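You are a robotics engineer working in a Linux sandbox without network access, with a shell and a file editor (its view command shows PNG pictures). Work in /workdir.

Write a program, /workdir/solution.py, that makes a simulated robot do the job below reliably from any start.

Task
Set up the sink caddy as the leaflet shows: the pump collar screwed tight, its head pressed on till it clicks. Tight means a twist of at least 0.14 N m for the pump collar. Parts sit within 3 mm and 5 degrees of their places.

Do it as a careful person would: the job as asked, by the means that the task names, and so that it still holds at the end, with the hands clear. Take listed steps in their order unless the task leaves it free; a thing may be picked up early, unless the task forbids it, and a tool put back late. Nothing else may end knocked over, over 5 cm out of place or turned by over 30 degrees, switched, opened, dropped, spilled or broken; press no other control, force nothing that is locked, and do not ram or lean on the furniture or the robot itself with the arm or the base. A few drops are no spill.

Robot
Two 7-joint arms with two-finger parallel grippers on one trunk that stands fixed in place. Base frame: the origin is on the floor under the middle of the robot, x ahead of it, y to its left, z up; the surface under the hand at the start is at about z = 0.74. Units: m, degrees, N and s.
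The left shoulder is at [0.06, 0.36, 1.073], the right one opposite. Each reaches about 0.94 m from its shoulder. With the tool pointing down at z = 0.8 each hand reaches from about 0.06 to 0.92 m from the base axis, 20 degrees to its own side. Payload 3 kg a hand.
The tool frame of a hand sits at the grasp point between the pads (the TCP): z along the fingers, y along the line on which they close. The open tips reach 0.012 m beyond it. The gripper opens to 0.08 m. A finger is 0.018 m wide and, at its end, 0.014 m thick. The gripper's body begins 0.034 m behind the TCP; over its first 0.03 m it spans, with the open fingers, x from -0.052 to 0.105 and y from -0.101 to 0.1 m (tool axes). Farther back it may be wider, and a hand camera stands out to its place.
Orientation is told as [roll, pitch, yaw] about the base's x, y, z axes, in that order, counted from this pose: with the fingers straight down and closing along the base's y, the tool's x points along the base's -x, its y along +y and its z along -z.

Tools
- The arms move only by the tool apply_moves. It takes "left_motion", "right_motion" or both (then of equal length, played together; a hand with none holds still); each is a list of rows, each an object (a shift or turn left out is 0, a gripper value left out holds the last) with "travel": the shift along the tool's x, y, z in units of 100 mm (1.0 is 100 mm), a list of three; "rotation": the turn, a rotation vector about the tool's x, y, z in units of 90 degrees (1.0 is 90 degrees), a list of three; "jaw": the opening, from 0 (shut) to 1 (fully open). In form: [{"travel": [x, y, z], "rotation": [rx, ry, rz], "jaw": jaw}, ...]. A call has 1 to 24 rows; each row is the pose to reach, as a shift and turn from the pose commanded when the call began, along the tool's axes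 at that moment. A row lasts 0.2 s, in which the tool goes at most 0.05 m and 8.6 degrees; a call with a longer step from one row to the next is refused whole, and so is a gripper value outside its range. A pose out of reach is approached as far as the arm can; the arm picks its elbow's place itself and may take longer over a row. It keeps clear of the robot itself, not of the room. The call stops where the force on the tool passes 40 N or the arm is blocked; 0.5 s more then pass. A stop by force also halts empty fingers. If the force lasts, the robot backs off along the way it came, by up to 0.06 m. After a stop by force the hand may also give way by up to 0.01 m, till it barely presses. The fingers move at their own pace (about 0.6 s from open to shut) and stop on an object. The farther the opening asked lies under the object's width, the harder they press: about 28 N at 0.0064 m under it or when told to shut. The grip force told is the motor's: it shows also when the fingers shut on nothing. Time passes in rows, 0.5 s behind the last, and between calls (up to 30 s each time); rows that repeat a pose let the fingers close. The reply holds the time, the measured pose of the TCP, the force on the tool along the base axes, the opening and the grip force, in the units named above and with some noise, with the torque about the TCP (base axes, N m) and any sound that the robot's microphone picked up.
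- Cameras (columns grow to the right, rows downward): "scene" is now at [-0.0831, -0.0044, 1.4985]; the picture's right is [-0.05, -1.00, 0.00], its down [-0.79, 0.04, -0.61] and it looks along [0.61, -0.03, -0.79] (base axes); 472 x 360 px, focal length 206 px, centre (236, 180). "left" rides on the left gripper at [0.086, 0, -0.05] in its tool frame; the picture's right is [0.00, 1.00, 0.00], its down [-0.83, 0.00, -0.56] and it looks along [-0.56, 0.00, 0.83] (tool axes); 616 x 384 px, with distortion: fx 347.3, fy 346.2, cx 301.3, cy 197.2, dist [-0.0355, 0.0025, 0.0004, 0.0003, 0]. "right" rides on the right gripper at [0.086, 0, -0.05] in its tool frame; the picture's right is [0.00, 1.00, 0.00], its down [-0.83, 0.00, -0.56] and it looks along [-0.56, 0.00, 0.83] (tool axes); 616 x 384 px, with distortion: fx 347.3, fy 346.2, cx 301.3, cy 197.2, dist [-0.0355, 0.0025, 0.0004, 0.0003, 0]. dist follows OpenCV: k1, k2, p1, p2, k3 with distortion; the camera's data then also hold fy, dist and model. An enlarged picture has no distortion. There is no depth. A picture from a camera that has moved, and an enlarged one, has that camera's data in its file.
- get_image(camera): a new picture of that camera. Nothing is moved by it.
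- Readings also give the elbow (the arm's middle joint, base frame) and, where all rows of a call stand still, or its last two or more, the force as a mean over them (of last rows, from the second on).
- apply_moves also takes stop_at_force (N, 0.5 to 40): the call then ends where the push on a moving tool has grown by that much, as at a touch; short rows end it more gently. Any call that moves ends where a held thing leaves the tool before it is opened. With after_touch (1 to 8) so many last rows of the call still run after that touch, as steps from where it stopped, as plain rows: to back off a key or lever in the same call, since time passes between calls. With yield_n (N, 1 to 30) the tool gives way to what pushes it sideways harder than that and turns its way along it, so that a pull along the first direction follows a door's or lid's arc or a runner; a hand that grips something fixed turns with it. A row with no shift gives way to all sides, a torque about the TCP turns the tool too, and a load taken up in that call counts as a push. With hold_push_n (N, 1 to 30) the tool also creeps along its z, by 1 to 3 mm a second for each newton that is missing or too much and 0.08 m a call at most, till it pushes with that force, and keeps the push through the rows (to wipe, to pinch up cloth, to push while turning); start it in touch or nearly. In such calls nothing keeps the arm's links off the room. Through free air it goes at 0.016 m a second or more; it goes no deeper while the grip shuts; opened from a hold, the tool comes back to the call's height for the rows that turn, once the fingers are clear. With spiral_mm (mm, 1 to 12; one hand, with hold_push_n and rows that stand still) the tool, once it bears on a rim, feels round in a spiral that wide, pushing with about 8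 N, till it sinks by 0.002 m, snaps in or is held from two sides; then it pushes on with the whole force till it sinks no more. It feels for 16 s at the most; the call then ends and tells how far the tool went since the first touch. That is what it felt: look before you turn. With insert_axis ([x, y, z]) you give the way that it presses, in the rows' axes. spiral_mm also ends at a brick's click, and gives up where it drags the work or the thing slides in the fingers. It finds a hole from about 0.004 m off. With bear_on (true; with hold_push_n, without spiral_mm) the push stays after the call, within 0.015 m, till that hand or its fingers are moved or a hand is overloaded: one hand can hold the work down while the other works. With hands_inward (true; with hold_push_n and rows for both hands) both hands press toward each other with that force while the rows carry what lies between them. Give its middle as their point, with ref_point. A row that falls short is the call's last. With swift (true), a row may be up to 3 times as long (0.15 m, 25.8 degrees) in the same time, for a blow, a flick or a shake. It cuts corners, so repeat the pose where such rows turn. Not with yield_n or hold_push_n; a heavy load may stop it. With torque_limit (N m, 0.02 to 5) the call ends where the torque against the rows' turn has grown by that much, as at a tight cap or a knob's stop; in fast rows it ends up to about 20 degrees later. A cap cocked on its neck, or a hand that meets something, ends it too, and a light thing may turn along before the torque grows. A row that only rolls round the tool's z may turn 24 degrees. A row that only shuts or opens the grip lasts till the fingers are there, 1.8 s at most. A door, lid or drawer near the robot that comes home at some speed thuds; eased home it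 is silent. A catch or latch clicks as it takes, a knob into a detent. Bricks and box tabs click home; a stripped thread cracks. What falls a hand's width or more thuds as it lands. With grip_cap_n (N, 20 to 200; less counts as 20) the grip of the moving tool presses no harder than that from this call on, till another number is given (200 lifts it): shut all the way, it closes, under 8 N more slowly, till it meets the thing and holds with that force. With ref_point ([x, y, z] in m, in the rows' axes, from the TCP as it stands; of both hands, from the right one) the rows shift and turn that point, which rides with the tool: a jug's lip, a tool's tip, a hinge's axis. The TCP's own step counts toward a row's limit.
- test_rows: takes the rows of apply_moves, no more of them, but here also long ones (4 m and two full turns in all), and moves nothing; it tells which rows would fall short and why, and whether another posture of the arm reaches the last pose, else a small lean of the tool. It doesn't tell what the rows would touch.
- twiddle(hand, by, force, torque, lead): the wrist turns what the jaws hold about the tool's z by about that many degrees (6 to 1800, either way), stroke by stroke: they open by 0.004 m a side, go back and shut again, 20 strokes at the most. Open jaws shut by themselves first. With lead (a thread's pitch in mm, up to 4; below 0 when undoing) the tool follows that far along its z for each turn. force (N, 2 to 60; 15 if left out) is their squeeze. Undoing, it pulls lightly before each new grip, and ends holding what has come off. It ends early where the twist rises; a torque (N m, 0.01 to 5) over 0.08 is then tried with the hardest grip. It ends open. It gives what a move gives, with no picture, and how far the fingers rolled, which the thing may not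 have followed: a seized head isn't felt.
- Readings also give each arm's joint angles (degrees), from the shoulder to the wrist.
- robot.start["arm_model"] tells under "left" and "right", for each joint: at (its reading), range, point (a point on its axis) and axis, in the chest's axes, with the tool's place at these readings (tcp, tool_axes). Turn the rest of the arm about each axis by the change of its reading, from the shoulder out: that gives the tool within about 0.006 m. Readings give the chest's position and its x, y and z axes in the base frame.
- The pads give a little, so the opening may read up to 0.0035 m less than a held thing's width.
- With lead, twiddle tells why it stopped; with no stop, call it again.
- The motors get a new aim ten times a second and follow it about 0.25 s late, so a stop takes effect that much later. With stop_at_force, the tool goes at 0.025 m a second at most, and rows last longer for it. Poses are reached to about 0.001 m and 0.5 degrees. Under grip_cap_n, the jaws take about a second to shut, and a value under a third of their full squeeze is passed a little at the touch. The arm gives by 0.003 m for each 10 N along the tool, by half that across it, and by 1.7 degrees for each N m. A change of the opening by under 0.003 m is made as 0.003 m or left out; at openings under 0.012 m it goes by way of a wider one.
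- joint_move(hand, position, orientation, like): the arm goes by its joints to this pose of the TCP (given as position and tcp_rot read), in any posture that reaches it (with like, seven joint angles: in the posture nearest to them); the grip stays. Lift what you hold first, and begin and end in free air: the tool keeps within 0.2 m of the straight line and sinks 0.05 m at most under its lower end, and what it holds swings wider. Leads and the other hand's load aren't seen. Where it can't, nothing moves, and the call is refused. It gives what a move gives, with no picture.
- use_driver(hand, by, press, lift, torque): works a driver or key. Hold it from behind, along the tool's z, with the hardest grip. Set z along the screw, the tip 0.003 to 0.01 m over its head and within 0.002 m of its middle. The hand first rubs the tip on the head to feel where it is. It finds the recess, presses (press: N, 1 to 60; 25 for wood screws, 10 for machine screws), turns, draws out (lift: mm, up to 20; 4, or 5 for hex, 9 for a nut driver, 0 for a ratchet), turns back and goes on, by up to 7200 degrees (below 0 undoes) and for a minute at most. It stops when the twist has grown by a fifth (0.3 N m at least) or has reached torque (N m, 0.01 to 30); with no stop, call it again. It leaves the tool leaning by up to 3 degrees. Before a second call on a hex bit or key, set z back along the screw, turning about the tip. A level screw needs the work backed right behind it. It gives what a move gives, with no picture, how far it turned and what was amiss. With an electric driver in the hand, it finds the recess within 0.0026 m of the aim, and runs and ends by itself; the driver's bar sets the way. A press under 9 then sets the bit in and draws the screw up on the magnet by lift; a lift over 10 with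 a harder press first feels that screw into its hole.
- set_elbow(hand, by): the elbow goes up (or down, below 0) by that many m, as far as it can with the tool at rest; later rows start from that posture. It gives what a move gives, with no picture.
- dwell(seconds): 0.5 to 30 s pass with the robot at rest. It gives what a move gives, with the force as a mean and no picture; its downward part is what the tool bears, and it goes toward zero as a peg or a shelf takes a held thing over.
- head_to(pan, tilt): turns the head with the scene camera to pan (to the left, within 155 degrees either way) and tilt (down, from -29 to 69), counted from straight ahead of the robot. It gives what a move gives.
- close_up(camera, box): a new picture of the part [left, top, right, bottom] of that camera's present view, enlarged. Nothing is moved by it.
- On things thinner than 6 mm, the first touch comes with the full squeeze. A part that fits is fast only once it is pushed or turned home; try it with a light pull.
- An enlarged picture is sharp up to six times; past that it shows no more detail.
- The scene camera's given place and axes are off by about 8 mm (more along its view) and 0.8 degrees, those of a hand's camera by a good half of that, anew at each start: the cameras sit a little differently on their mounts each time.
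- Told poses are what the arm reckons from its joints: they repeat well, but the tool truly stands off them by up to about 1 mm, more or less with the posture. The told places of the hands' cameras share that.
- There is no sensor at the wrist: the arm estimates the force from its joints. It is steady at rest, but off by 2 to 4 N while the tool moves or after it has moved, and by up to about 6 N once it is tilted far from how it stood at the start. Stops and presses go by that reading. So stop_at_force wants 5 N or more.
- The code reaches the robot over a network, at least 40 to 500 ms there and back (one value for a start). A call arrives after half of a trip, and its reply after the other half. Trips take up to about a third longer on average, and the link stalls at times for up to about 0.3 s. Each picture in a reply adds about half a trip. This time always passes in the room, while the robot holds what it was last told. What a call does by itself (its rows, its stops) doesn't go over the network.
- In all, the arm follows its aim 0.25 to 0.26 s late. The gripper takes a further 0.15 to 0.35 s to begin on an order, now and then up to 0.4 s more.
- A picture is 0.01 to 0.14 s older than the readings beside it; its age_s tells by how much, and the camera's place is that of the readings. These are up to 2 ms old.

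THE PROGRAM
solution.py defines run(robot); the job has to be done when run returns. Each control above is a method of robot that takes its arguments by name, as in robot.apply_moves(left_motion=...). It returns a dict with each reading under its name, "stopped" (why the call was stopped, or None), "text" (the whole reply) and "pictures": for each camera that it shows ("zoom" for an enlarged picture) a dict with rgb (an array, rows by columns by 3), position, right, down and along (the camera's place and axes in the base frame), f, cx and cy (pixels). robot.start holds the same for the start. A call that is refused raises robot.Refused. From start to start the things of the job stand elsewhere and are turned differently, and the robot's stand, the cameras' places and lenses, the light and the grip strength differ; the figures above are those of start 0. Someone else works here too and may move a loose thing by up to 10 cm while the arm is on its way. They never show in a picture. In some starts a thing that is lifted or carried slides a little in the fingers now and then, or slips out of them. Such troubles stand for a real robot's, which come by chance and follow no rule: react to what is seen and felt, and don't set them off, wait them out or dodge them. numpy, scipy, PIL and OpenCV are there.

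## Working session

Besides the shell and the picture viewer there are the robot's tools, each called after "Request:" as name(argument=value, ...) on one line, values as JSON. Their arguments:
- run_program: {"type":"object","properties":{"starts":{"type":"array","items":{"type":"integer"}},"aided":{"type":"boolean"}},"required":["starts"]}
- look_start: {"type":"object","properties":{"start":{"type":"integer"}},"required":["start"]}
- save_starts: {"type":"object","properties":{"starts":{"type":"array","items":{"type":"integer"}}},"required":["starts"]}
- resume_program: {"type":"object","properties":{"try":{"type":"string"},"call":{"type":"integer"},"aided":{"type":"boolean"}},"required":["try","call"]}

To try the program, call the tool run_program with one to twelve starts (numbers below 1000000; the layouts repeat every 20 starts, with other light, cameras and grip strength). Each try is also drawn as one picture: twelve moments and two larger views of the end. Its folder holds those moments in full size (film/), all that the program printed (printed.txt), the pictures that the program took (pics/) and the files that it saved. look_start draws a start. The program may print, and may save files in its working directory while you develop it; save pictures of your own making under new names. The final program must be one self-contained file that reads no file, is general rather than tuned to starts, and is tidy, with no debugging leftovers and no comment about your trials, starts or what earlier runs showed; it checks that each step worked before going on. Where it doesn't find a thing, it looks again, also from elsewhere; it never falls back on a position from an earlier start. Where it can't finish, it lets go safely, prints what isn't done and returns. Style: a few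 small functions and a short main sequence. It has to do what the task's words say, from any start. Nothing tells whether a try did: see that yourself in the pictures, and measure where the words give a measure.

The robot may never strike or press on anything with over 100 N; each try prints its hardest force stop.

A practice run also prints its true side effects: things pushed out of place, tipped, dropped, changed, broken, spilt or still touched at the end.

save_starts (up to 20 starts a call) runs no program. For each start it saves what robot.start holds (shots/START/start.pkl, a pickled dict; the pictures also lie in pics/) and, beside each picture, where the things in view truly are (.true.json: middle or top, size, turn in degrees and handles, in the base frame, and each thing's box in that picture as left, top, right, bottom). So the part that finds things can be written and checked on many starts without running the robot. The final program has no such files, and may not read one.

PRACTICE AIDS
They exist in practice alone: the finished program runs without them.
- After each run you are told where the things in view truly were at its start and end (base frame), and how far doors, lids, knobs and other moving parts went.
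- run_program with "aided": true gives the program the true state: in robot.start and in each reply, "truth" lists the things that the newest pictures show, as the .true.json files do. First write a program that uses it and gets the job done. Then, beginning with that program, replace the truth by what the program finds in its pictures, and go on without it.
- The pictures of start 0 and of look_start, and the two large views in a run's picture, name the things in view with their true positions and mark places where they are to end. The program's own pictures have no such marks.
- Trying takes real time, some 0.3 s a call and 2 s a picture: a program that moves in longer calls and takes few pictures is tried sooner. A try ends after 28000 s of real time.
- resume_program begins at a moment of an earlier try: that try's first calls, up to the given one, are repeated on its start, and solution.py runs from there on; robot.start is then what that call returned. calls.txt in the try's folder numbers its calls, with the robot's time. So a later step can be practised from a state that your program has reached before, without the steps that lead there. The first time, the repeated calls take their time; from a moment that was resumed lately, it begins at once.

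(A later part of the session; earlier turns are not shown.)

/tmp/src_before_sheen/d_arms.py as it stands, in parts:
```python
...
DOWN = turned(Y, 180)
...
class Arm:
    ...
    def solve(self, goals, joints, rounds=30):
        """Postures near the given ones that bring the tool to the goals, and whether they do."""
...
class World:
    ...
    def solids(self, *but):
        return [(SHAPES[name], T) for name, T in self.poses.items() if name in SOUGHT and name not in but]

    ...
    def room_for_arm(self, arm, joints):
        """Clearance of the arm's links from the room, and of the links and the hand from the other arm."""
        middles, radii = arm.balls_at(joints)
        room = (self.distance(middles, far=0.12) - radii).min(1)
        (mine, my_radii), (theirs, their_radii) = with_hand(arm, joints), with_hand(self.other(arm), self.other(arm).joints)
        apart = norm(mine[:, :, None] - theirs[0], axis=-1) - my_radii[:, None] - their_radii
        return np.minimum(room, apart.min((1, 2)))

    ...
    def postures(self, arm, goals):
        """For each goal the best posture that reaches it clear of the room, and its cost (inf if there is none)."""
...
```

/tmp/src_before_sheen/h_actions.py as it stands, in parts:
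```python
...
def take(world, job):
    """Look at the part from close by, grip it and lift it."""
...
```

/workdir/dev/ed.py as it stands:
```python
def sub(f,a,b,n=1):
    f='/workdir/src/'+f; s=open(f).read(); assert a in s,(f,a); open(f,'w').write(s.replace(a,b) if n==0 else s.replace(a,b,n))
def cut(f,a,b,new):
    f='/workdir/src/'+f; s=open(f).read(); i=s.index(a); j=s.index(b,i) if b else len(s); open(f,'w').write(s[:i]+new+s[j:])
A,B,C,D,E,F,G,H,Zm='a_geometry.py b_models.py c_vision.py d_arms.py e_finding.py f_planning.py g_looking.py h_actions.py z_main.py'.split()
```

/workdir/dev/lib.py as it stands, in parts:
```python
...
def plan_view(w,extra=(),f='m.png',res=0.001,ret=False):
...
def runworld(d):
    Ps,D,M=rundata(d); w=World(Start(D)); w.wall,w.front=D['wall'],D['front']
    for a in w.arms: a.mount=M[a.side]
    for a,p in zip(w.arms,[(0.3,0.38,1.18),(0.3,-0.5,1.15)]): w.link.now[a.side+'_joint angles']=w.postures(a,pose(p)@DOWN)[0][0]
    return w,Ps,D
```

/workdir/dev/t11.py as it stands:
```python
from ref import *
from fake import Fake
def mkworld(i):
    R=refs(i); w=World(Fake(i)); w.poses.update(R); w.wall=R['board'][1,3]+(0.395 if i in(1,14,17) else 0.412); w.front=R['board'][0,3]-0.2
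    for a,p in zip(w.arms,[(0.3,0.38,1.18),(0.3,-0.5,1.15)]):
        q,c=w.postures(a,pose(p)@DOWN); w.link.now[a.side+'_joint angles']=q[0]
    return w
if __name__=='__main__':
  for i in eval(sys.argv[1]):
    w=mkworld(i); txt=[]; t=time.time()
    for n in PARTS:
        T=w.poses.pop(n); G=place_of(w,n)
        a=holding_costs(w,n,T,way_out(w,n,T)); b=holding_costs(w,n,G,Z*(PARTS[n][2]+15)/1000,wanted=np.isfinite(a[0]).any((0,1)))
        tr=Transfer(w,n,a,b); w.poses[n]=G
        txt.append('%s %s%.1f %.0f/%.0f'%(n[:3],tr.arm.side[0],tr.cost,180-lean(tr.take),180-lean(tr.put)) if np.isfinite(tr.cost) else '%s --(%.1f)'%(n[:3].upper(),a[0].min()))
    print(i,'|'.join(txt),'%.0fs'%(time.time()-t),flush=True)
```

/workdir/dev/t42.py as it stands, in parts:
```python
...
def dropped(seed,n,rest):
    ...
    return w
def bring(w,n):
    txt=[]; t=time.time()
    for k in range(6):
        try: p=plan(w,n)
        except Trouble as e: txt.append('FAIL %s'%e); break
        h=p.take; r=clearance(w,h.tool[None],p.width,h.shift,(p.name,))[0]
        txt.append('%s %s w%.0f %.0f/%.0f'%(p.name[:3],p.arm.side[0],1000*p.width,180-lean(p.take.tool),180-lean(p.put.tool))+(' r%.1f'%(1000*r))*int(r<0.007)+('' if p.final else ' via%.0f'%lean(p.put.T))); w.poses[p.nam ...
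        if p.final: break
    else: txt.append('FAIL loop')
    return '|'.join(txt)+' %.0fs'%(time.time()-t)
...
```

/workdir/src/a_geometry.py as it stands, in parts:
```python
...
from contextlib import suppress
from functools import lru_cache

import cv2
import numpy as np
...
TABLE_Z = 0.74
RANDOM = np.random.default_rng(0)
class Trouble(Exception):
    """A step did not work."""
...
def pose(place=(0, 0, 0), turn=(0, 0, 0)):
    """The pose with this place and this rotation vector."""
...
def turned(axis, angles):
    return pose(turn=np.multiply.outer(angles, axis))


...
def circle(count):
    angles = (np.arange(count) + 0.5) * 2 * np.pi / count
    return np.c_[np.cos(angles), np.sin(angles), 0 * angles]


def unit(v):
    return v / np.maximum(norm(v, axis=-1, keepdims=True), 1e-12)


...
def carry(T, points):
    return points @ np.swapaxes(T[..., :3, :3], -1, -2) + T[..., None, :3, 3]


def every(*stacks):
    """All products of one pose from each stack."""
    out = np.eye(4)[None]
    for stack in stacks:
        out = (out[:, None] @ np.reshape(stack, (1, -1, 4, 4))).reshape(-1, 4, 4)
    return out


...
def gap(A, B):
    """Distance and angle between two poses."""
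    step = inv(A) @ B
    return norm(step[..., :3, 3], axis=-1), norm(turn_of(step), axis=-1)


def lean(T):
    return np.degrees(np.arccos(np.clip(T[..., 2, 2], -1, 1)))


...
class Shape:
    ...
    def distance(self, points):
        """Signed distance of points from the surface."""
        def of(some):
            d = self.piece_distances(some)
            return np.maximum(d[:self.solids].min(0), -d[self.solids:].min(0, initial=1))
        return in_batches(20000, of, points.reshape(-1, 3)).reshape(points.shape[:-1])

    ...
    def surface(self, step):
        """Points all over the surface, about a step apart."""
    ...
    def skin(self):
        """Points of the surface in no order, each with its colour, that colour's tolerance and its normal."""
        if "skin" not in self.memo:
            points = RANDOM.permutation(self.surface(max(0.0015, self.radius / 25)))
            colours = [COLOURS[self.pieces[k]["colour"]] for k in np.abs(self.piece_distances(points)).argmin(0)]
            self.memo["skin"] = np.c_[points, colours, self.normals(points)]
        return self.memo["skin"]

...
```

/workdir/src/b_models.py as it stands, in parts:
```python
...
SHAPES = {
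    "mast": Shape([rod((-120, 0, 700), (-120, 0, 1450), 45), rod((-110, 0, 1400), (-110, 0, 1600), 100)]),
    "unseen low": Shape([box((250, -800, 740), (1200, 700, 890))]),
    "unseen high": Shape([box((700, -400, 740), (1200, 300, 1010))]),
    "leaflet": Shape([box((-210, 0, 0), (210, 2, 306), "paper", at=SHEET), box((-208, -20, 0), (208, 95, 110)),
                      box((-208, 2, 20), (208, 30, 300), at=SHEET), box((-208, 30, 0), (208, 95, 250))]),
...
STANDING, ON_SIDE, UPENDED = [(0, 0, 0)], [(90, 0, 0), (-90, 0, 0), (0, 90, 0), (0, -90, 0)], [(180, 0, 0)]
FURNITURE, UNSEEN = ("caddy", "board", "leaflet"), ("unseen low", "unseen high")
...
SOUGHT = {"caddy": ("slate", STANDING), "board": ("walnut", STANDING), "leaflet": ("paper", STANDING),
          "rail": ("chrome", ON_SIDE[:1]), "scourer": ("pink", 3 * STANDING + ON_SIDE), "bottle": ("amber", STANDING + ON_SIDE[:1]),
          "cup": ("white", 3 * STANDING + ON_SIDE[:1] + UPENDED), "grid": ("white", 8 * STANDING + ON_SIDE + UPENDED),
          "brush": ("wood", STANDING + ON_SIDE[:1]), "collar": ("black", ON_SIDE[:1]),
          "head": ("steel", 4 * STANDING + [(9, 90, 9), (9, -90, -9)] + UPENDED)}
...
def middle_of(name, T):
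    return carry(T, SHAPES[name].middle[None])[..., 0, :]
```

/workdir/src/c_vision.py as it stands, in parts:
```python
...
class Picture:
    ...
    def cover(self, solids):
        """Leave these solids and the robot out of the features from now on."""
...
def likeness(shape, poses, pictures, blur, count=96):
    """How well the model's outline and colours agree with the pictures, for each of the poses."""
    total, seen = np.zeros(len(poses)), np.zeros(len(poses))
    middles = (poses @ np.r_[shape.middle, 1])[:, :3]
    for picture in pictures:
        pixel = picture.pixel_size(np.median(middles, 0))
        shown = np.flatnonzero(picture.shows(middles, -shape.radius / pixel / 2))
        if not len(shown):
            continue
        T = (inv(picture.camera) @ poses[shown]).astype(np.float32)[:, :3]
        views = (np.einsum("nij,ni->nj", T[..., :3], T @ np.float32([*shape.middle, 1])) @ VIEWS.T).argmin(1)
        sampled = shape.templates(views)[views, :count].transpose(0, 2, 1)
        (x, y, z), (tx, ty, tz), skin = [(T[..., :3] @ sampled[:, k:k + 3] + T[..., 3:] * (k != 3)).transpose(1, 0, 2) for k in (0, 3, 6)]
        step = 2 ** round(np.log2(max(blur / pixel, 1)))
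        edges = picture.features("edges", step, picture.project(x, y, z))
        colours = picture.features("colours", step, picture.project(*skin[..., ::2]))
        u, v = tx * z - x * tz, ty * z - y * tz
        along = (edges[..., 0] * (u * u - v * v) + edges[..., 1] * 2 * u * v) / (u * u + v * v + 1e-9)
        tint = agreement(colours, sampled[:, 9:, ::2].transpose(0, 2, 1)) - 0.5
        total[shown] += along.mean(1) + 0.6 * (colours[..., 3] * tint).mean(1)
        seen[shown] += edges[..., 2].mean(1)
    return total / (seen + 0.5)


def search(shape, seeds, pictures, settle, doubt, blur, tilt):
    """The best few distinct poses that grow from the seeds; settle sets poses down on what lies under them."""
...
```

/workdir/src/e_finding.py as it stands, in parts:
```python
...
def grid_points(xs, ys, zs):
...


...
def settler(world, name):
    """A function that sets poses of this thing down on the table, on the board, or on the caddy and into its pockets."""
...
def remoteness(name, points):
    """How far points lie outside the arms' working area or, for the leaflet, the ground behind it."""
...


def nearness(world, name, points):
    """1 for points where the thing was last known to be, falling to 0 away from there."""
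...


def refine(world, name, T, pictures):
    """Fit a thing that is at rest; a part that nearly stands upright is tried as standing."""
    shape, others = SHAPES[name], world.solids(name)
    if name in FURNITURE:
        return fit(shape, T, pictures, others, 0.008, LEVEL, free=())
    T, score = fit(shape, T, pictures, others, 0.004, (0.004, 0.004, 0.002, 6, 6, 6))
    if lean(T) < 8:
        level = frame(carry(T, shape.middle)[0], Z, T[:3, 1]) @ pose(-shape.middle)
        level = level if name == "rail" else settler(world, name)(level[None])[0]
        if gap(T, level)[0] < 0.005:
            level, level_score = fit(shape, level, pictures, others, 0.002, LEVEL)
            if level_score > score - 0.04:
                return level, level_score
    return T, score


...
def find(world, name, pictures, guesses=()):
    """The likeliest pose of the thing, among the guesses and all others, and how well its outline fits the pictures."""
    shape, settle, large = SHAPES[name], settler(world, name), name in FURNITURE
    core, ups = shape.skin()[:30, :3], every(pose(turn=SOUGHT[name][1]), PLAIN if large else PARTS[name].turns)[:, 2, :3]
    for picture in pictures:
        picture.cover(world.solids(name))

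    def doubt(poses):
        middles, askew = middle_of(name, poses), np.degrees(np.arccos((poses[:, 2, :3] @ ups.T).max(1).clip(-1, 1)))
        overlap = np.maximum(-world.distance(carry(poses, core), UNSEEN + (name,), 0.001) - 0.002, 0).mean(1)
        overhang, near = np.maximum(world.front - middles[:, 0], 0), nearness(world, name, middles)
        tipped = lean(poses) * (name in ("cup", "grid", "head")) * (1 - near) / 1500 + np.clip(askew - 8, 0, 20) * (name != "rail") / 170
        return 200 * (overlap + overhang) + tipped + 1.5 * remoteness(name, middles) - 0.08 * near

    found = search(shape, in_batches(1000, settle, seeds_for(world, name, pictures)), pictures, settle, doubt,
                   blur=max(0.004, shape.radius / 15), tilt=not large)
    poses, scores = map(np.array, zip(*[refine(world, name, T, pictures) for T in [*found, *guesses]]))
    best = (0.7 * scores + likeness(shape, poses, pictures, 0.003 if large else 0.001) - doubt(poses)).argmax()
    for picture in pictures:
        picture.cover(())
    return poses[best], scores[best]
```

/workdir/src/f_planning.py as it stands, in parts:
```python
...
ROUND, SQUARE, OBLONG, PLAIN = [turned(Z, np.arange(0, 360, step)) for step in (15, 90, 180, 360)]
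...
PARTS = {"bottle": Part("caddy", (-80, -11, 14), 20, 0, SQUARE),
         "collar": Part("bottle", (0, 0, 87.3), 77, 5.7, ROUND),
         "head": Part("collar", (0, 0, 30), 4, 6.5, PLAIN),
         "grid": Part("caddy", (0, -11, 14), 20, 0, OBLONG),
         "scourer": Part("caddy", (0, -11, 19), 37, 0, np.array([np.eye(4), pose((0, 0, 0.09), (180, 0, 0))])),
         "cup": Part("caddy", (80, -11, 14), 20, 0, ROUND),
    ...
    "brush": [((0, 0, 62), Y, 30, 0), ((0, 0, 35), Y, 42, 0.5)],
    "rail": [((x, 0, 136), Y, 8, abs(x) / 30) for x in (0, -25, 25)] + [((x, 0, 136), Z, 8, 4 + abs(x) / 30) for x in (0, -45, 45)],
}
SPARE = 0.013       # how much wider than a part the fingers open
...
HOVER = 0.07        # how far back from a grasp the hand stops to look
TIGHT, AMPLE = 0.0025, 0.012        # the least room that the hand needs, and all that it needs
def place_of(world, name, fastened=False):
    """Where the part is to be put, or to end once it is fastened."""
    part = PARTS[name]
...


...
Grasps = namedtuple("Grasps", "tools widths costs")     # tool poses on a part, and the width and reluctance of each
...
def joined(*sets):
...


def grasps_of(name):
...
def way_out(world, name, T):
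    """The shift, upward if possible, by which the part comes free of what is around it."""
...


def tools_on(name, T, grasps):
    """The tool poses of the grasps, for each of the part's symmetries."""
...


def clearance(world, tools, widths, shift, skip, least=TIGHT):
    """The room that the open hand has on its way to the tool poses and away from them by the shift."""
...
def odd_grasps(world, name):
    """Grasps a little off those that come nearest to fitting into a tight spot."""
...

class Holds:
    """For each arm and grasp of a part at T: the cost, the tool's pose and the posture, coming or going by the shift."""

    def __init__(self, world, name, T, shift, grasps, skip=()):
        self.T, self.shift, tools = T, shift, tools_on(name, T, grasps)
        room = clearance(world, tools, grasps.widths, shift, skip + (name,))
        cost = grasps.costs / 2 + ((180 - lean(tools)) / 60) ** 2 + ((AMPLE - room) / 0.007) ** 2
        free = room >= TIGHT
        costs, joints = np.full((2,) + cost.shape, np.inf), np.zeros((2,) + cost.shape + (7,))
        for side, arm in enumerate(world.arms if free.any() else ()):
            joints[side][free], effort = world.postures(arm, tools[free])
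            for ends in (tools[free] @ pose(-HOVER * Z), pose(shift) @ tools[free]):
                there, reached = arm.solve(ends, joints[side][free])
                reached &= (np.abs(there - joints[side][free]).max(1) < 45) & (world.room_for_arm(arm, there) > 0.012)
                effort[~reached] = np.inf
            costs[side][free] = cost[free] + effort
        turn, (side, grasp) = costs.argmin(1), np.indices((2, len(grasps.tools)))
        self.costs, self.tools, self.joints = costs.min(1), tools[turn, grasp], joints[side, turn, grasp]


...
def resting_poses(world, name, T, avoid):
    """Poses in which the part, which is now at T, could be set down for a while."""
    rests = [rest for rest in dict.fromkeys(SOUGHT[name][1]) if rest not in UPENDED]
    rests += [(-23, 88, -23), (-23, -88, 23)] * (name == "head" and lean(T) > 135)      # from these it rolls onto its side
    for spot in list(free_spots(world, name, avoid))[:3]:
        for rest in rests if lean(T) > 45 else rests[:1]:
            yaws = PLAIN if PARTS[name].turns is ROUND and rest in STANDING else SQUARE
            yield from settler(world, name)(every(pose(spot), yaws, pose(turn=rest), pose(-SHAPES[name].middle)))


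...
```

```bash
cd /workdir/dev; python3 - <<'EOF'
from ed import *
sub(F,'''    rests += [(-23, 88, -23), (-23, -88, 23)] * (name == "head" and lean(T) > 135)      # from these it rolls onto its side
''','''    if name == "head" and lean(T) > 135:
        rests = [(-23, 88, -23), (-23, -88, 23)] + rests        # with its spout raised; it then rolls onto its side
''')
EOF
export OPENBLAS_NUM_THREADS=1; (timeout 560 python3 t42.py scourer,grid,rail "range(6)" > /tmp/a.txt 2>&1 &) ; timeout 560 python3 t42.py brush,head "range(5)" > /tmp/b.txt 2>&1; sleep 5; cat /tmp/a.txt /tmp/b.txt | tail -n +7
```

```text
scourer (0, 90, 0) 0 [0.527 0.248 0.767] sco r w68 15/75 via0|sco r w68 0/0 5s
scourer (0, 90, 0) 1 [0.662 0.346 0.767] sco l w68 45/45 via0|sco r w68 0/0 4s
scourer (0, 90, 0) 2 [0.446 0.244 0.767] sco r w68 15/75 via0|sco r w68 0/0 4s
scourer (0, 90, 0) 3 [0.442 0.234 0.767] sco r w68 0/0 via90|sco r w68 45/45 via0|sco r w68 0/0 40s
scourer (0, 90, 0) 4 [0.43  0.27  0.767] FAIL no way to take the scourer 3s
scourer (0, 90, 0) 5 [0.565 0.323 0.767] sco l w68 45/45 via0|sco r w68 0/0 4s
grid (0, 90, 0) 0 [0.631 0.111 0.771] FAIL no way to take the grid 4s
grid (0, 90, 0) 1 [0.589 0.505 0.759] gri l w3 30/60 via0|gri r w3 0/0 3s
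grid (0, 90, 0) 2 [0.545 0.267 0.771] FAIL no way to take the grid 3s
grid (0, 90, 0) 3 [0.689 0.227 0.759] gri l w3 15/15 via90|gri r w3 30/60 via0|gri l w3 0/0 41s
grid (0, 90, 0) 4 [0.493 0.062 0.771] gri r w3 30/30 via90|gri r w3 30/60 via0|gri r w3 0/0 37s
grid (0, 90, 0) 5 [0.584 0.196 0.771] gri r w3 0/0 r4.4 via90|gri r w3 30/60 via0|gri r w3 0/0 35s
grid (90, 0, 0) 0 [0.597 0.212 0.796] gri l w38 48/43 r5.9 via0|gri r w3 0/0 7s
grid (90, 0, 0) 1 [0.589 0.505 0.784] gri l w38 60/30 via0|gri r w3 0/0 3s
grid (90, 0, 0) 2 [0.545 0.267 0.796] gri r w38 28/28 via90|gri r w38 30/60 via0|gri l w3 0/0 63s
grid (90, 0, 0) 3 [0.689 0.227 0.784] gri l w38 15/75 2s
grid (90, 0, 0) 4 [0.473 0.064 0.796] gri l w38 15/75 2s
grid (90, 0, 0) 5 [0.584 0.196 0.796] gri r w38 15/15 via90|gri r w38 75/15 via0|gri r w3 0/0 51s
grid (180, 0, 0) 0 [ 0.647 -0.229  0.795] gri r w38 45/45 via90|gri r w38 45/45 via0|gri r w3 0/0 49s
grid (180, 0, 0) 1 [0.603 0.473 0.761] gri l w38 30/60 via90|gri r w38 45/45 via0|gri r w3 0/0 35s
grid (180, 0, 0) 2 [0.545 0.267 0.773] gri l w38 42/49 via90|gri r w38 45/45 via0|gri l w3 0/0 71s
grid (180, 0, 0) 3 [0.689 0.227 0.761] gri l w38 30/60 via90|gri r w38 45/45 via0|gri l w3 0/0 50s
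grid (180, 0, 0) 4 [0.493 0.062 0.773] gri l w38 30/60 via90|gri r w38 45/45 via0|gri r w3 0/0 33s
grid (180, 0, 0) 5 [0.584 0.196 0.773] gri l w38 45/45 r3.4 via90|gri r w38 45/45 via0|gri r w3 0/0 5s
rail (90, 0, 0) 0 [0.646 0.101 0.756] FAIL no way to bring the rail to its place 6s
rail (90, 0, 0) 1 [0.748 0.364 0.756] FAIL no way to bring the rail to its place 1s
rail (90, 0, 0) 2 [0.494 0.275 0.756] FAIL no way to bring the rail to its place 1s
rail (90, 0, 0) 3 [0.541 0.219 0.756] FAIL no way to bring the rail to its place 1s
rail (90, 0, 0) 4 [0.484 0.216 0.756] FAIL no way to bring the rail to its place 2s
rail (90, 0, 0) 5 [0.619 0.167 0.756] FAIL no way to bring the rail to its place 5s
brush (90, 0, 0) 0 [0.525 0.218 0.773] bru r w30 30/60 3s
brush (90, 0, 0) 1 [0.729 0.12  0.773] FAIL no way to bring the brush to its place 19s
brush (90, 0, 0) 2 [0.348 0.244 0.761] bru r w30 15/75 2s
brush (90, 0, 0) 3 [0.338 0.234 0.761] bru r w30 15/75 3s
brush (90, 0, 0) 4 [0.475 0.085 0.773] bru r w30 30/60 3s
head (9, 90, 9) 0 [0.709 0.107 0.75 ] hea l w25 31/70 r5.3 68s
head (9, 90, 9) 1 [0.813 0.154 0.75 ] FAIL no way to take the head 7s
head (9, 90, 9) 2 [ 0.344 -0.076  0.75 ] FAIL no way to bring the head to its place 52s
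head (9, 90, 9) 3 [ 0.391 -0.132  0.75 ] FAIL no way to bring the head to its place 49s
head (9, 90, 9) 4 [0.374 0.088 0.762] hea r w55 19/80 62s
head (180, 0, 0) 0 [0.709 0.107 0.751] FAIL no way to bring the head to its place 66s
head (180, 0, 0) 1 [ 0.655 -0.074  0.785] FAIL no way to bring the head to its place 53s
head (180, 0, 0) 2 [ 0.344 -0.076  0.751] FAIL no way to bring the head to its place 63s
head (180, 0, 0) 3 [ 0.391 -0.132  0.751] FAIL no way to bring the head to its place 54s
head (180, 0, 0) 4 [0.374 0.088 0.763] FAIL no way to bring the head to its place 44s
```

```bash
cd /workdir/dev; cat > t50.py <<'EOF'
from t42 import *
ims=[]
W=[dropped(3,'scourer',(-90,0,0)),dropped(4,'scourer',(0,90,0)),dropped(0,'grid',(0,90,0)),dropped(2,'grid',(0,90,0)),dropped(1,'brush',(90,0,0))]
w,Ps,D=runworld('022_start7'); w.poses=D['poses']; w.placed=D['done']; W.append(w)
for w,n in zip(W,['scourer','scourer','grid','grid','brush','scourer']):
    m=middle_of(n,w.poses[n]); im=plan_view(w,ret=True,res=0.0008); u,v=int((0.65-m[1])/0.0008),int((1-m[0])/0.0008)
    im=np.pad(im,((200,200),(200,200),(0,0))); ims.append(im[v:v+400,u:u+400])
cv2.imwrite('/workdir/m.png',np.vstack([np.hstack(ims[:3]),np.hstack(ims[3:])]))
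print(bring(W[-1],'scourer'))
EOF
OPENBLAS_NUM_THREADS=1 python3 t50.py
```

```text
FAIL no way to take the scourer 2s
```

View /workdir/m.png

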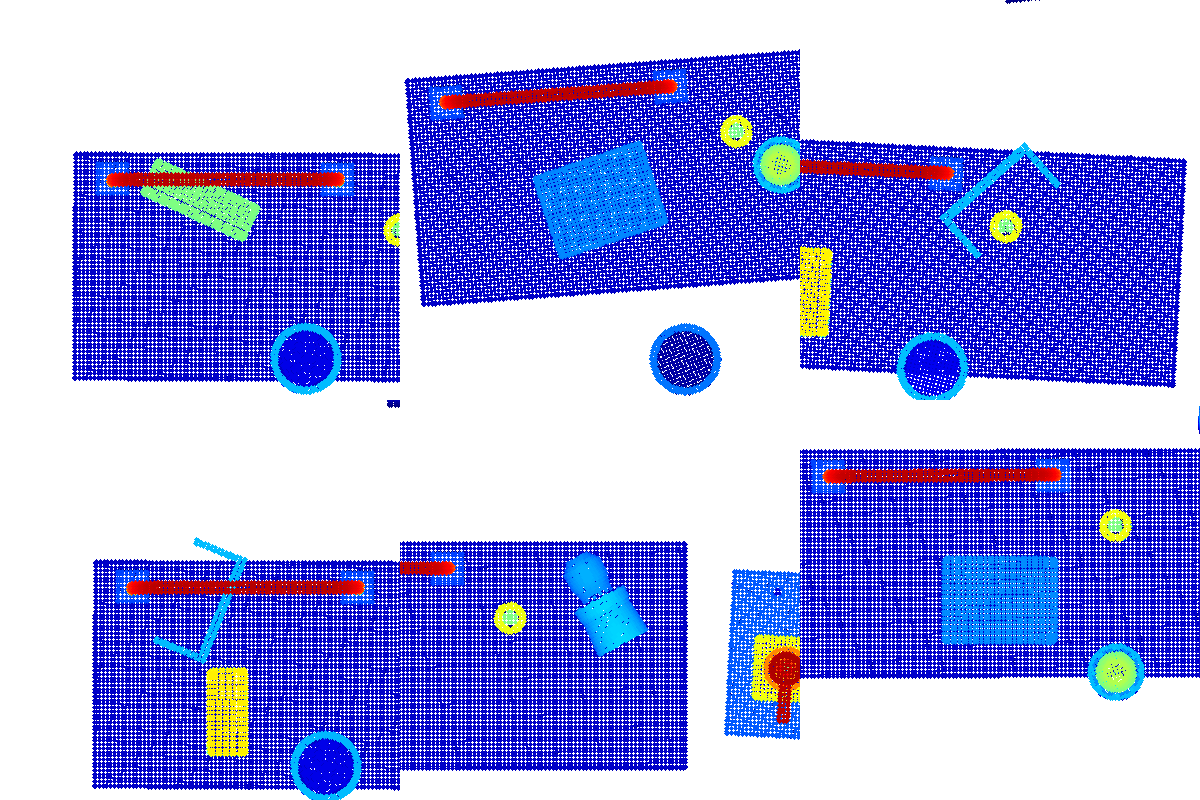

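```bash
cd /workdir/dev; cat > p9.py <<'EOF'
from ed import *
# shared measure of how far a pose is from resting
sub(E,'''def refine(''','''def askew(name, poses, rests):
    """By what angle the thing at these poses is tipped from the nearest of these ways to rest."""
    ups = every(pose(turn=rests), PARTS[name].turns if name in PARTS else PLAIN)[:, 2, :3]
    return np.degrees(np.arccos((poses[:, 2, :3] @ ups.T).max(1).clip(-1, 1)))


def refine(''')
cut(E,'    core, ups = ','    found = search(','''    for picture in pictures:
        picture.cover(world.solids(name))

    def doubt(poses):
        middles, points = middle_of(name, poses), carry(poses, shape.skin()[:30, :3])
        overlap = np.maximum(-world.distance(points, UNSEEN + (name,), 0.001) - 0.002, 0).mean(1)
        overhang, near = np.maximum(world.front - middles[:, 0], 0), nearness(world, name, middles)
        tipped = lean(poses) * (name in ("cup", "grid", "head")) * (1 - near) / 1500
        propped = np.clip(askew(name, poses, SOUGHT[name][1]) - 8, 0, 20) * (name != "rail") / 170
        return 200 * (overlap + overhang) + tipped + propped + 1.5 * remoteness(name, middles) - 0.08 * near

''')
sub(F,''' + [((x, 0, 136), Z, 8, 4 + abs(x) / 30) for x in (0, -45, 45)],''',''' + [((90, 0, z), X, 8, 4 + abs(z - 70) / 20) for z in (50, 70)],''')
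cut(F,'class Holds:',None,'''def efforts(world, tools, widths, shift, skip):
    """For each arm and tool pose, what it costs to come there and to leave by the shift, and the arm's posture."""
    room = clearance(world, tools, widths, shift, skip)
    cost, free = ((180 - lean(tools)) / 60) ** 2 + ((AMPLE - room) / 0.007) ** 2, room >= TIGHT
    costs, joints = np.full((2,) + cost.shape, np.inf), np.zeros((2,) + cost.shape + (7,))
    for side, arm in enumerate(world.arms if free.any() else ()):
        joints[side][free], effort = world.postures(arm, tools[free])
        for ends in (tools[free] @ pose(-HOVER * Z), pose(shift) @ tools[free]):
            there, reached = arm.solve(ends, joints[side][free])
            reached &= (np.abs(there - joints[side][free]).max(1) < 45) & (world.room_for_arm(arm, there) > 0.012)
            effort[~reached] = np.inf
        costs[side][free] = cost[free] + effort
    return costs, joints


Hold = namedtuple("Hold", "T shift tool joints")
Job = namedtuple("Job", "kind name arm width take put")


class Holds:
    """For each arm and grasp of a part at T: the cost, the tool's pose and the posture, coming or going by the shift."""

    def __init__(self, world, name, T, shift, grasps, skip=()):
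        self.T, self.shift, tools = T, shift, tools_on(name, T, grasps)
        costs, joints = efforts(world, tools, grasps.widths, shift, skip + (name,))
        turn, (side, grasp) = costs.argmin(1), np.indices((2, len(grasps.tools)))
        self.costs, self.tools, self.joints = costs.min(1) + grasps.costs / 2, tools[turn, grasp], joints[side, turn, grasp]

    def __getitem__(self, k):
        return Hold(self.T, self.shift, self.tools[k], self.joints[k])


def cheapest(costs):
    return np.unravel_index(costs.argmin(), costs.shape)


# ------------------------------------------------------------------ planning the next move of a part

def free_spots(world, name, avoid):
    """Up to three roomy places on the table, best first and well apart."""
    spots = grid_points((world.front + 0.1, 0.75, 0.02), (-0.55, world.wall - 0.14, 0.02), [TABLE_Z + 0.01]).reshape(-1, 3)
    low = world.distance(spots, (name,), 0.15, floor=False)
    high = np.min([world.distance(spots + z * Z, (name, "board", "caddy"), 0.16, floor=False) for z in (0.03, 0.1)], 0)
    worth = high + np.minimum(low, 0.08) + 0.1 * (1 - norm(spots[:, :2] - (0.45, -0.1), axis=1))
    worth[low < SHAPES[name].radius + 0.01] = 0
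    for place in avoid:
        worth[norm(spots[:, :2] - place[:2], axis=1) < 0.2] = 0
    for _ in range(3):
        if worth.max() > 0:
            spot = spots[worth.argmax()]
            worth[norm(spots - spot, axis=1) < 0.15] = 0
            yield spot


def resting_poses(world, name, avoid):
    """Poses in which the part could be set down for a while."""
    rest = SOUGHT[name][1][0]
    yaws = PLAIN if PARTS[name].turns is ROUND and rest in STANDING else SQUARE
    for spot in free_spots(world, name, avoid):
        yield from settler(world, name)(every(pose(spot), yaws, pose(turn=rest), pose(-SHAPES[name].middle)))


def first_holds(world, name):
    """The grasps to choose from, and their holds of the part as it is now: in a hand, or at rest."""
    grasps = grasps_of(name)
    for side, arm in enumerate(world.arms):
        if arm.load:
            grasps = joined(grasps, Grasps([inv(arm.load.T)], [arm.load.width], [0]))
            holds = Holds(world, name, arm.pose @ arm.load.T, 0 * Z, grasps)
            holds.costs[:], holds.costs[side, -1] = np.inf, 0
            return grasps, holds
    T = world.poses[name]
    holds = Holds(world, name, T, way_out(world, name, T), grasps)
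    if holds.costs.min() > 5:
        grasps = joined(grasps, odd_grasps(world, name))
        holds = Holds(world, name, T, holds.shift, grasps)
    return grasps, holds


def cheapest_chain(holds, final, direct):
    """The cost of the cheapest chain of transfers from the first holds to the second, or to any, and its first stop."""
    costs = np.array([[(a.costs + b.costs).min() for b in holds] for a in holds])
    costs = np.where((np.arange(len(holds)) == 1) & final, costs, 1.5 + costs / 2)
    costs[0, 1] += 0 if direct else 100
    totals, before = dijkstra(costs, indices=0, return_predecessors=True)
    end = stop = 1 if final else 1 + totals[1:].argmin()
    while before[stop] > 0:
        stop = before[stop]
    return totals[end], stop


def plan(world, name, direct=True, away_from=()):
    """The next move that brings the part nearer to its place or, if places are given, away from them."""
    grasps, first = first_holds(world, name)
    if np.isinf(first.costs.min()):
        blocker = not away_from and blocker_of(world, name)
        return plan(world, blocker, away_from=[first.T[:3, 3]]) if blocker else plan_shove(world, name)
    holds, final, cost = [first], not away_from, np.inf
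    places = [(place_of(world, name), PARTS[name].depth / 1000)] * final
    for T, depth in places + [(T, 0) for T in resting_poses(world, name, away_from)]:
        holds.append(Holds(world, name, T, (depth + 0.015) * Z, grasps))
        cost, stop = cheapest_chain(holds, final, direct)
        if name == "rail" and final and cost > 7:
            return plan_hand_over(world, first, holds[1], grasps)
        if cost < 4.5 + first.costs.min() * (not depth) or name == "rail" and final:
            break
    if np.isinf(cost):
        return plan_tipping(world, name, first, grasps, away_from)
    k = cheapest(first.costs + holds[stop].costs)
    return Job("insert" if final and stop == 1 else "set down", name, world.arms[k[0]], grasps.widths[k[1]], first[k], holds[stop][k])


def best_job(options, name):
    cost, job = min(options, key=lambda option: option[0], default=(np.inf, None))
    if np.isinf(cost):
        raise Trouble(f"no way to move the {name}")
    return job


def plan_tipping(world, name, first, grasps, avoid):
    """Set a fallen part down as near to its usual way of resting as the hand can turn it; it settles by itself."""
    options, rests, settle = [], SOUGHT[name][1], settler(world, name)
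    order = RANDOM.permutation(np.argwhere(first.costs < first.costs.min() + 3))[:30]
    for spot, k in product(list(free_spots(world, name, avoid)), map(tuple, order if np.isfinite(first.costs.min()) else ())):
        held = inv(first.tools[k]) @ first.T
        poses = settle(every(pose(spot), SQUARE, DOWN, turned(Y, np.arange(-60, 61, 15)), held))
        costs, joints = [both[k[0]] for both in efforts(world, poses @ inv(held), grasps.widths[k[1]], 0.015 * Z, (name,))]
        costs += first.costs[k] / 2 + askew(name, poses, rests[:1]) / 12 + askew(name, poses, rests) / 20
        put = Hold(poses[costs.argmin()], 0 * Z, poses[costs.argmin()] @ inv(held), joints[costs.argmin()])
        options.append((costs.min(), Job("set down", name, world.arms[k[0]], grasps.widths[k[1]], first[k], put)))
    return best_job(options, name)


def plan_hand_over(world, first, last, grasps):
    """Hold the fallen rail upright by a leg, so that the other hand can take it by its bar."""
    options, by_leg = [], np.abs(grasps.tools[:, 0, 1]) > 0.7
    for T in every(pose([(0.45, -0.05, TABLE_Z + 0.1), (0.55, 0.05, TABLE_Z + 0.12)]), ROUND[:12:2]):
        held_up = Holds(world, "rail", T, 0 * Z, grasps)
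        costs = np.where(by_leg, first.costs + held_up.costs, np.inf) + (held_up.costs + last.costs).min(1)[::-1, None]
        k = cheapest(costs)
        options.append((costs[k], Job("hand over", "rail", world.arms[k[0]], grasps.widths[k[1]], first[k], held_up[k])))
    return best_job(options, "rail")


def blocker_of(world, name):
    """The loose part, if any, that is most in the way of taking this one."""
    T, loose = world.poses[name], [other for other in PARTS if other not in world.placed + [name, "rail"]]
    loose.sort(key=lambda other: gap(T, world.poses[other])[0])
    for count in range(1, len(loose) + 1):
        if np.isfinite(Holds(world, name, T, 0.075 * Z, grasps_of(name), tuple(loose[:count])).costs.min()):
            return loose[count - 1]
    return None


def plan_shove(world, name):
    """Slide a part that cannot be gripped, with the shut fingers, to where it can."""
    T, options = world.poses[name], []
    points, middle = carry(T, SHAPES[name].surface(0.004)), middle_of(name, T)
    slants = pose(turn=np.r_[[0 * Z], 20 * circle(6), 40 * circle(6)])
    for way, length in product(circle(12), (0.03, 0.06, 0.1)):
        swept = points + 0.004 * Z + np.linspace(0.01, length, 8)[:, None, None] * way
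        if world.distance(swept, (name,), 0.002).min() < 0.001 or swept[..., 0].min() < world.front + 0.03:
            continue
        touch = points[(points @ (way + Z / 2) + 3 * np.abs((points - middle) @ np.cross(Z, way))).argmin()]
        tools = every(pose(touch - 0.025 * way + max(points[:, 2].min() + 0.018 - touch[2], 0) * Z), slants, DOWN, ROUND[::2])
        shift, after = (length + 0.012) * way, pose(length * way) @ T
        costs, joints = efforts(world, tools, -SPARE, shift, (name,))
        costs[:, clearance(world, tools, -SPARE, 0 * Z, ()) < TIGHT] = np.inf
        k = cheapest(costs)
        if np.isfinite(costs[k]):
            cost = costs[k] + 20 * length + min(Holds(world, name, after, 0.075 * Z, grasps_of(name)).costs.min(), RANDOM.uniform(20, 30))
            options.append((cost, Job("shove", name, world.arms[k[0]], 0, Hold(T, shift, tools[k[1]], joints[k]), Hold(after, *[None] * 3))))
    return best_job(options, name)
''')
sub(A,'from functools import lru_cache\n','from functools import lru_cache\nfrom itertools import product\n')
EOF
python3 p9.py; python3 - <<'EOF'
s=open('t42.py').read()
s=s.replace("""+('' if p.final else ' via%.0f'%lean(p.put.T))); w.poses[p.name]=p.put.T
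        if p.final: break""","""+' '+p.kind+('' if p.kind=='insert' else '%.0f'%lean(p.put.T))); w.poses[p.name]=fall(w,p.name,p.put.T)
        if p.kind in('insert','hand over'): break""").replace("p.name,))[0]\n        txt.append('%s %s w%.0f %.0f/%.0f'%(p.name[:3],p.arm.side[0],1000*p.width,180-lean(p.take.tool),180-lean(p.put.tool))","p.name,))[0]\n        txt.append('%s %s w%.0f %.0f/%.0f'%(p.name[:3],p.arm.side[0],1000*p.width,180-lean(p.take.tool),180-lean(p.take.tool if p.put.tool is None else p.put.tool))")
s=s.replace("def bring(","""def fall(w,n,T):
    ups=every(pose(turn=SOUGHT[n][1]),PARTS[n].turns)[:,2,:3]; u=T[:3,:3]@ups[(ups@T[2,:3]).argmax()]; m=middle_of(n,T)
    R=pose(turn=unit(np.cross(u,Z))*np.degrees(np.arccos(min(u[2],1))))
    return settler(w,n)((pose(m)@R@pose(-m)@T)[None])[0]
def bring(""")
open('t42.py','w').write(s)
EOF
export OPENBLAS_NUM_THREADS=1; (timeout 560 python3 t42.py rail,scourer,grid "range(5)" > /tmp/a.txt 2>&1 &) ; timeout 560 python3 t42.py brush,head "range(5)" > /tmp/b.txt 2>&1; sleep 5; cat /tmp/a.txt /tmp/b.txt
```

```text
rail (90, 0, 0) 0 [0.646 0.101 0.756] rai l w8 0/90 hand over0 17s
rail (90, 0, 0) 1 [0.748 0.364 0.756] rai l w8 15/75 hand over0 17s
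rail (90, 0, 0) 2 [0.494 0.275 0.756] rai l w8 0/90 hand over0 16s
rail (90, 0, 0) 3 [0.541 0.219 0.756] rai l w8 15/75 hand over0 17s
rail (90, 0, 0) 4 [0.484 0.216 0.756] rai l w8 0/90 hand over0 15s
scourer (-90, 0, 0) 0 [0.527 0.248 0.786] sco r w30 45/45 insert 1s
scourer (-90, 0, 0) 1 [0.662 0.346 0.786] sco l w30 0/90 insert 1s
scourer (-90, 0, 0) 2 [0.446 0.244 0.786] sco l w30 0/90 insert 1s
scourer (-90, 0, 0) 3 [0.539 0.251 0.786] FAIL no way to move the scourer 4s
scourer (-90, 0, 0) 4 [0.43  0.27  0.786] sco r w30 30/60 insert 1s
scourer (0, 90, 0) 0 [0.527 0.248 0.767] sco r w68 15/75 set down0|sco r w68 0/0 insert 3s
scourer (0, 90, 0) 1 [0.662 0.346 0.767] sco l w68 45/45 set down0|sco r w68 0/0 insert 2s
scourer (0, 90, 0) 2 [0.446 0.244 0.767] sco r w68 15/75 set down0|sco r w68 0/0 insert 3s
scourer (0, 90, 0) 3 [0.442 0.234 0.767] sco r w68 0/60 set down150|sco r w68 0/0 insert 10s
scourer (0, 90, 0) 4 [0.43  0.27  0.767] sco r w0 20/20 r4.9 shove90|sco l w68 30/60 set down0|sco r w68 30/30 insert 18s
grid (0, 90, 0) 0 [0.631 0.111 0.771] gri l w3 63/27 r4.5 set down0|gri r w3 0/0 insert 8s
grid (0, 90, 0) 1 [0.589 0.505 0.759] gri l w3 30/60 set down0|gri r w3 0/0 insert 2s
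grid (0, 90, 0) 2 [0.545 0.267 0.771] gri l w0 20/20 r4.8 shove90|sco l w30 0/0 set down0|gri r w5 30/30 set down90|gri r w3 30/60 set down0|gri r w3 0/0 insert 22s
grid (0, 90, 0) 3 [0.689 0.227 0.759] gri l w3 0/60 set down30|gri l w3 0/0 insert 29s
grid (0, 90, 0) 4 [0.493 0.062 0.771] gri r w3 15/60 set down45|gri l w3 30/60 set down0|gri l w3 0/0 insert 23s
grid (90, 0, 0) 0 [0.597 0.212 0.796] gri l w38 47/44 r3.9 set down0|gri r w3 0/0 insert 4s
grid (90, 0, 0) 1 [0.589 0.505 0.784] gri l w38 60/30 set down0|gri r w3 0/0 insert 1s
grid (90, 0, 0) 2 [0.545 0.267 0.796] gri r w38 35/60 r6.8 set down64|gri l w38 75/15 set down0|gri l w3 0/0 insert 20s
grid (90, 0, 0) 3 [0.689 0.227 0.784] gri l w38 15/75 insert 1s
grid (90, 0, 0) 4 [0.473 0.064 0.796] gri l w38 15/75 insert 1s
grid (180, 0, 0) 0 [ 0.647 -0.229  0.795] gri r w38 45/60 set down75|gri r w38 30/60 set down0|gri r w3 0/0 insert 26s
grid (180, 0, 0) 1 [0.603 0.473 0.761] gri l w38 60/45 set down75|gri r w38 45/45 set down0|gri r w3 0/0 insert 23s
grid (180, 0, 0) 2 [0.545 0.267 0.773] gri l w38 43/60 r5.0 set down77|gri r w38 45/45 set down0|gri l w3 0/0 insert 13s
grid (180, 0, 0) 3 [0.689 0.227 0.761] gri l w38 45/45 set down90|gri r w38 45/45 set down0|gri l w3 0/0 insert 24s
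grid (180, 0, 0) 4 [0.493 0.062 0.773] gri r w38 30/60 set down90|gri l w38 75/15 set down0|gri r w3 0/0 insert 28s
brush (90, 0, 0) 0 [0.525 0.218 0.773] bru r w30 30/60 insert 2s
brush (90, 0, 0) 1 [0.729 0.12  0.773] FAIL no way to move the brush 12s
brush (90, 0, 0) 2 [0.348 0.244 0.761] bru r w30 15/75 insert 1s
brush (90, 0, 0) 3 [0.338 0.234 0.761] bru r w30 15/75 insert 1s
brush (90, 0, 0) 4 [0.475 0.085 0.773] bru r w30 30/60 insert 2s
head (9, 90, 9) 0 [0.709 0.107 0.75 ] hea l w25 33/67 r6.7 insert 12s
head (9, 90, 9) 1 [0.813 0.154 0.75 ] hea l w0 0/0 r6.8 shove90|hea l w0 0/0 r5.4 shove90|bru r w30 15/15 set down0|hea l w25 19/15 r7.0 set down75|hea l w25 23/30 set down80|hea l w25 18/15 r4.6 set down88|FAIL loop 121s
head (9, 90, 9) 2 [ 0.344 -0.076  0.75 ] hea r w25 19/60 set down30|hea r w25 0/0 insert 42s
head (9, 90, 9) 3 [ 0.391 -0.132  0.75 ] hea r w25 19/60 set down30|hea r w25 0/0 insert 29s
head (9, 90, 9) 4 [0.374 0.088 0.762] hea r w55 18/82 insert 36s
head (180, 0, 0) 0 [0.709 0.107 0.751] hea l w25 15/30 r6.7 set down135|hea r w25 15/60 set down105|hea r w25 19/90 insert 81s
head (180, 0, 0) 1 [ 0.655 -0.074  0.785] hea r w25 15/60 set down105|hea r w25 19/90 insert 43s
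head (180, 0, 0) 2 [ 0.344 -0.076  0.751] hea r w25 15/60 set down105|hea r w25 25/71 insert 74s
head (180, 0, 0) 3 [ 0.391 -0.132  0.751] hea r w25 15/60 set down105|hea r w25 28/68 insert 68s
```

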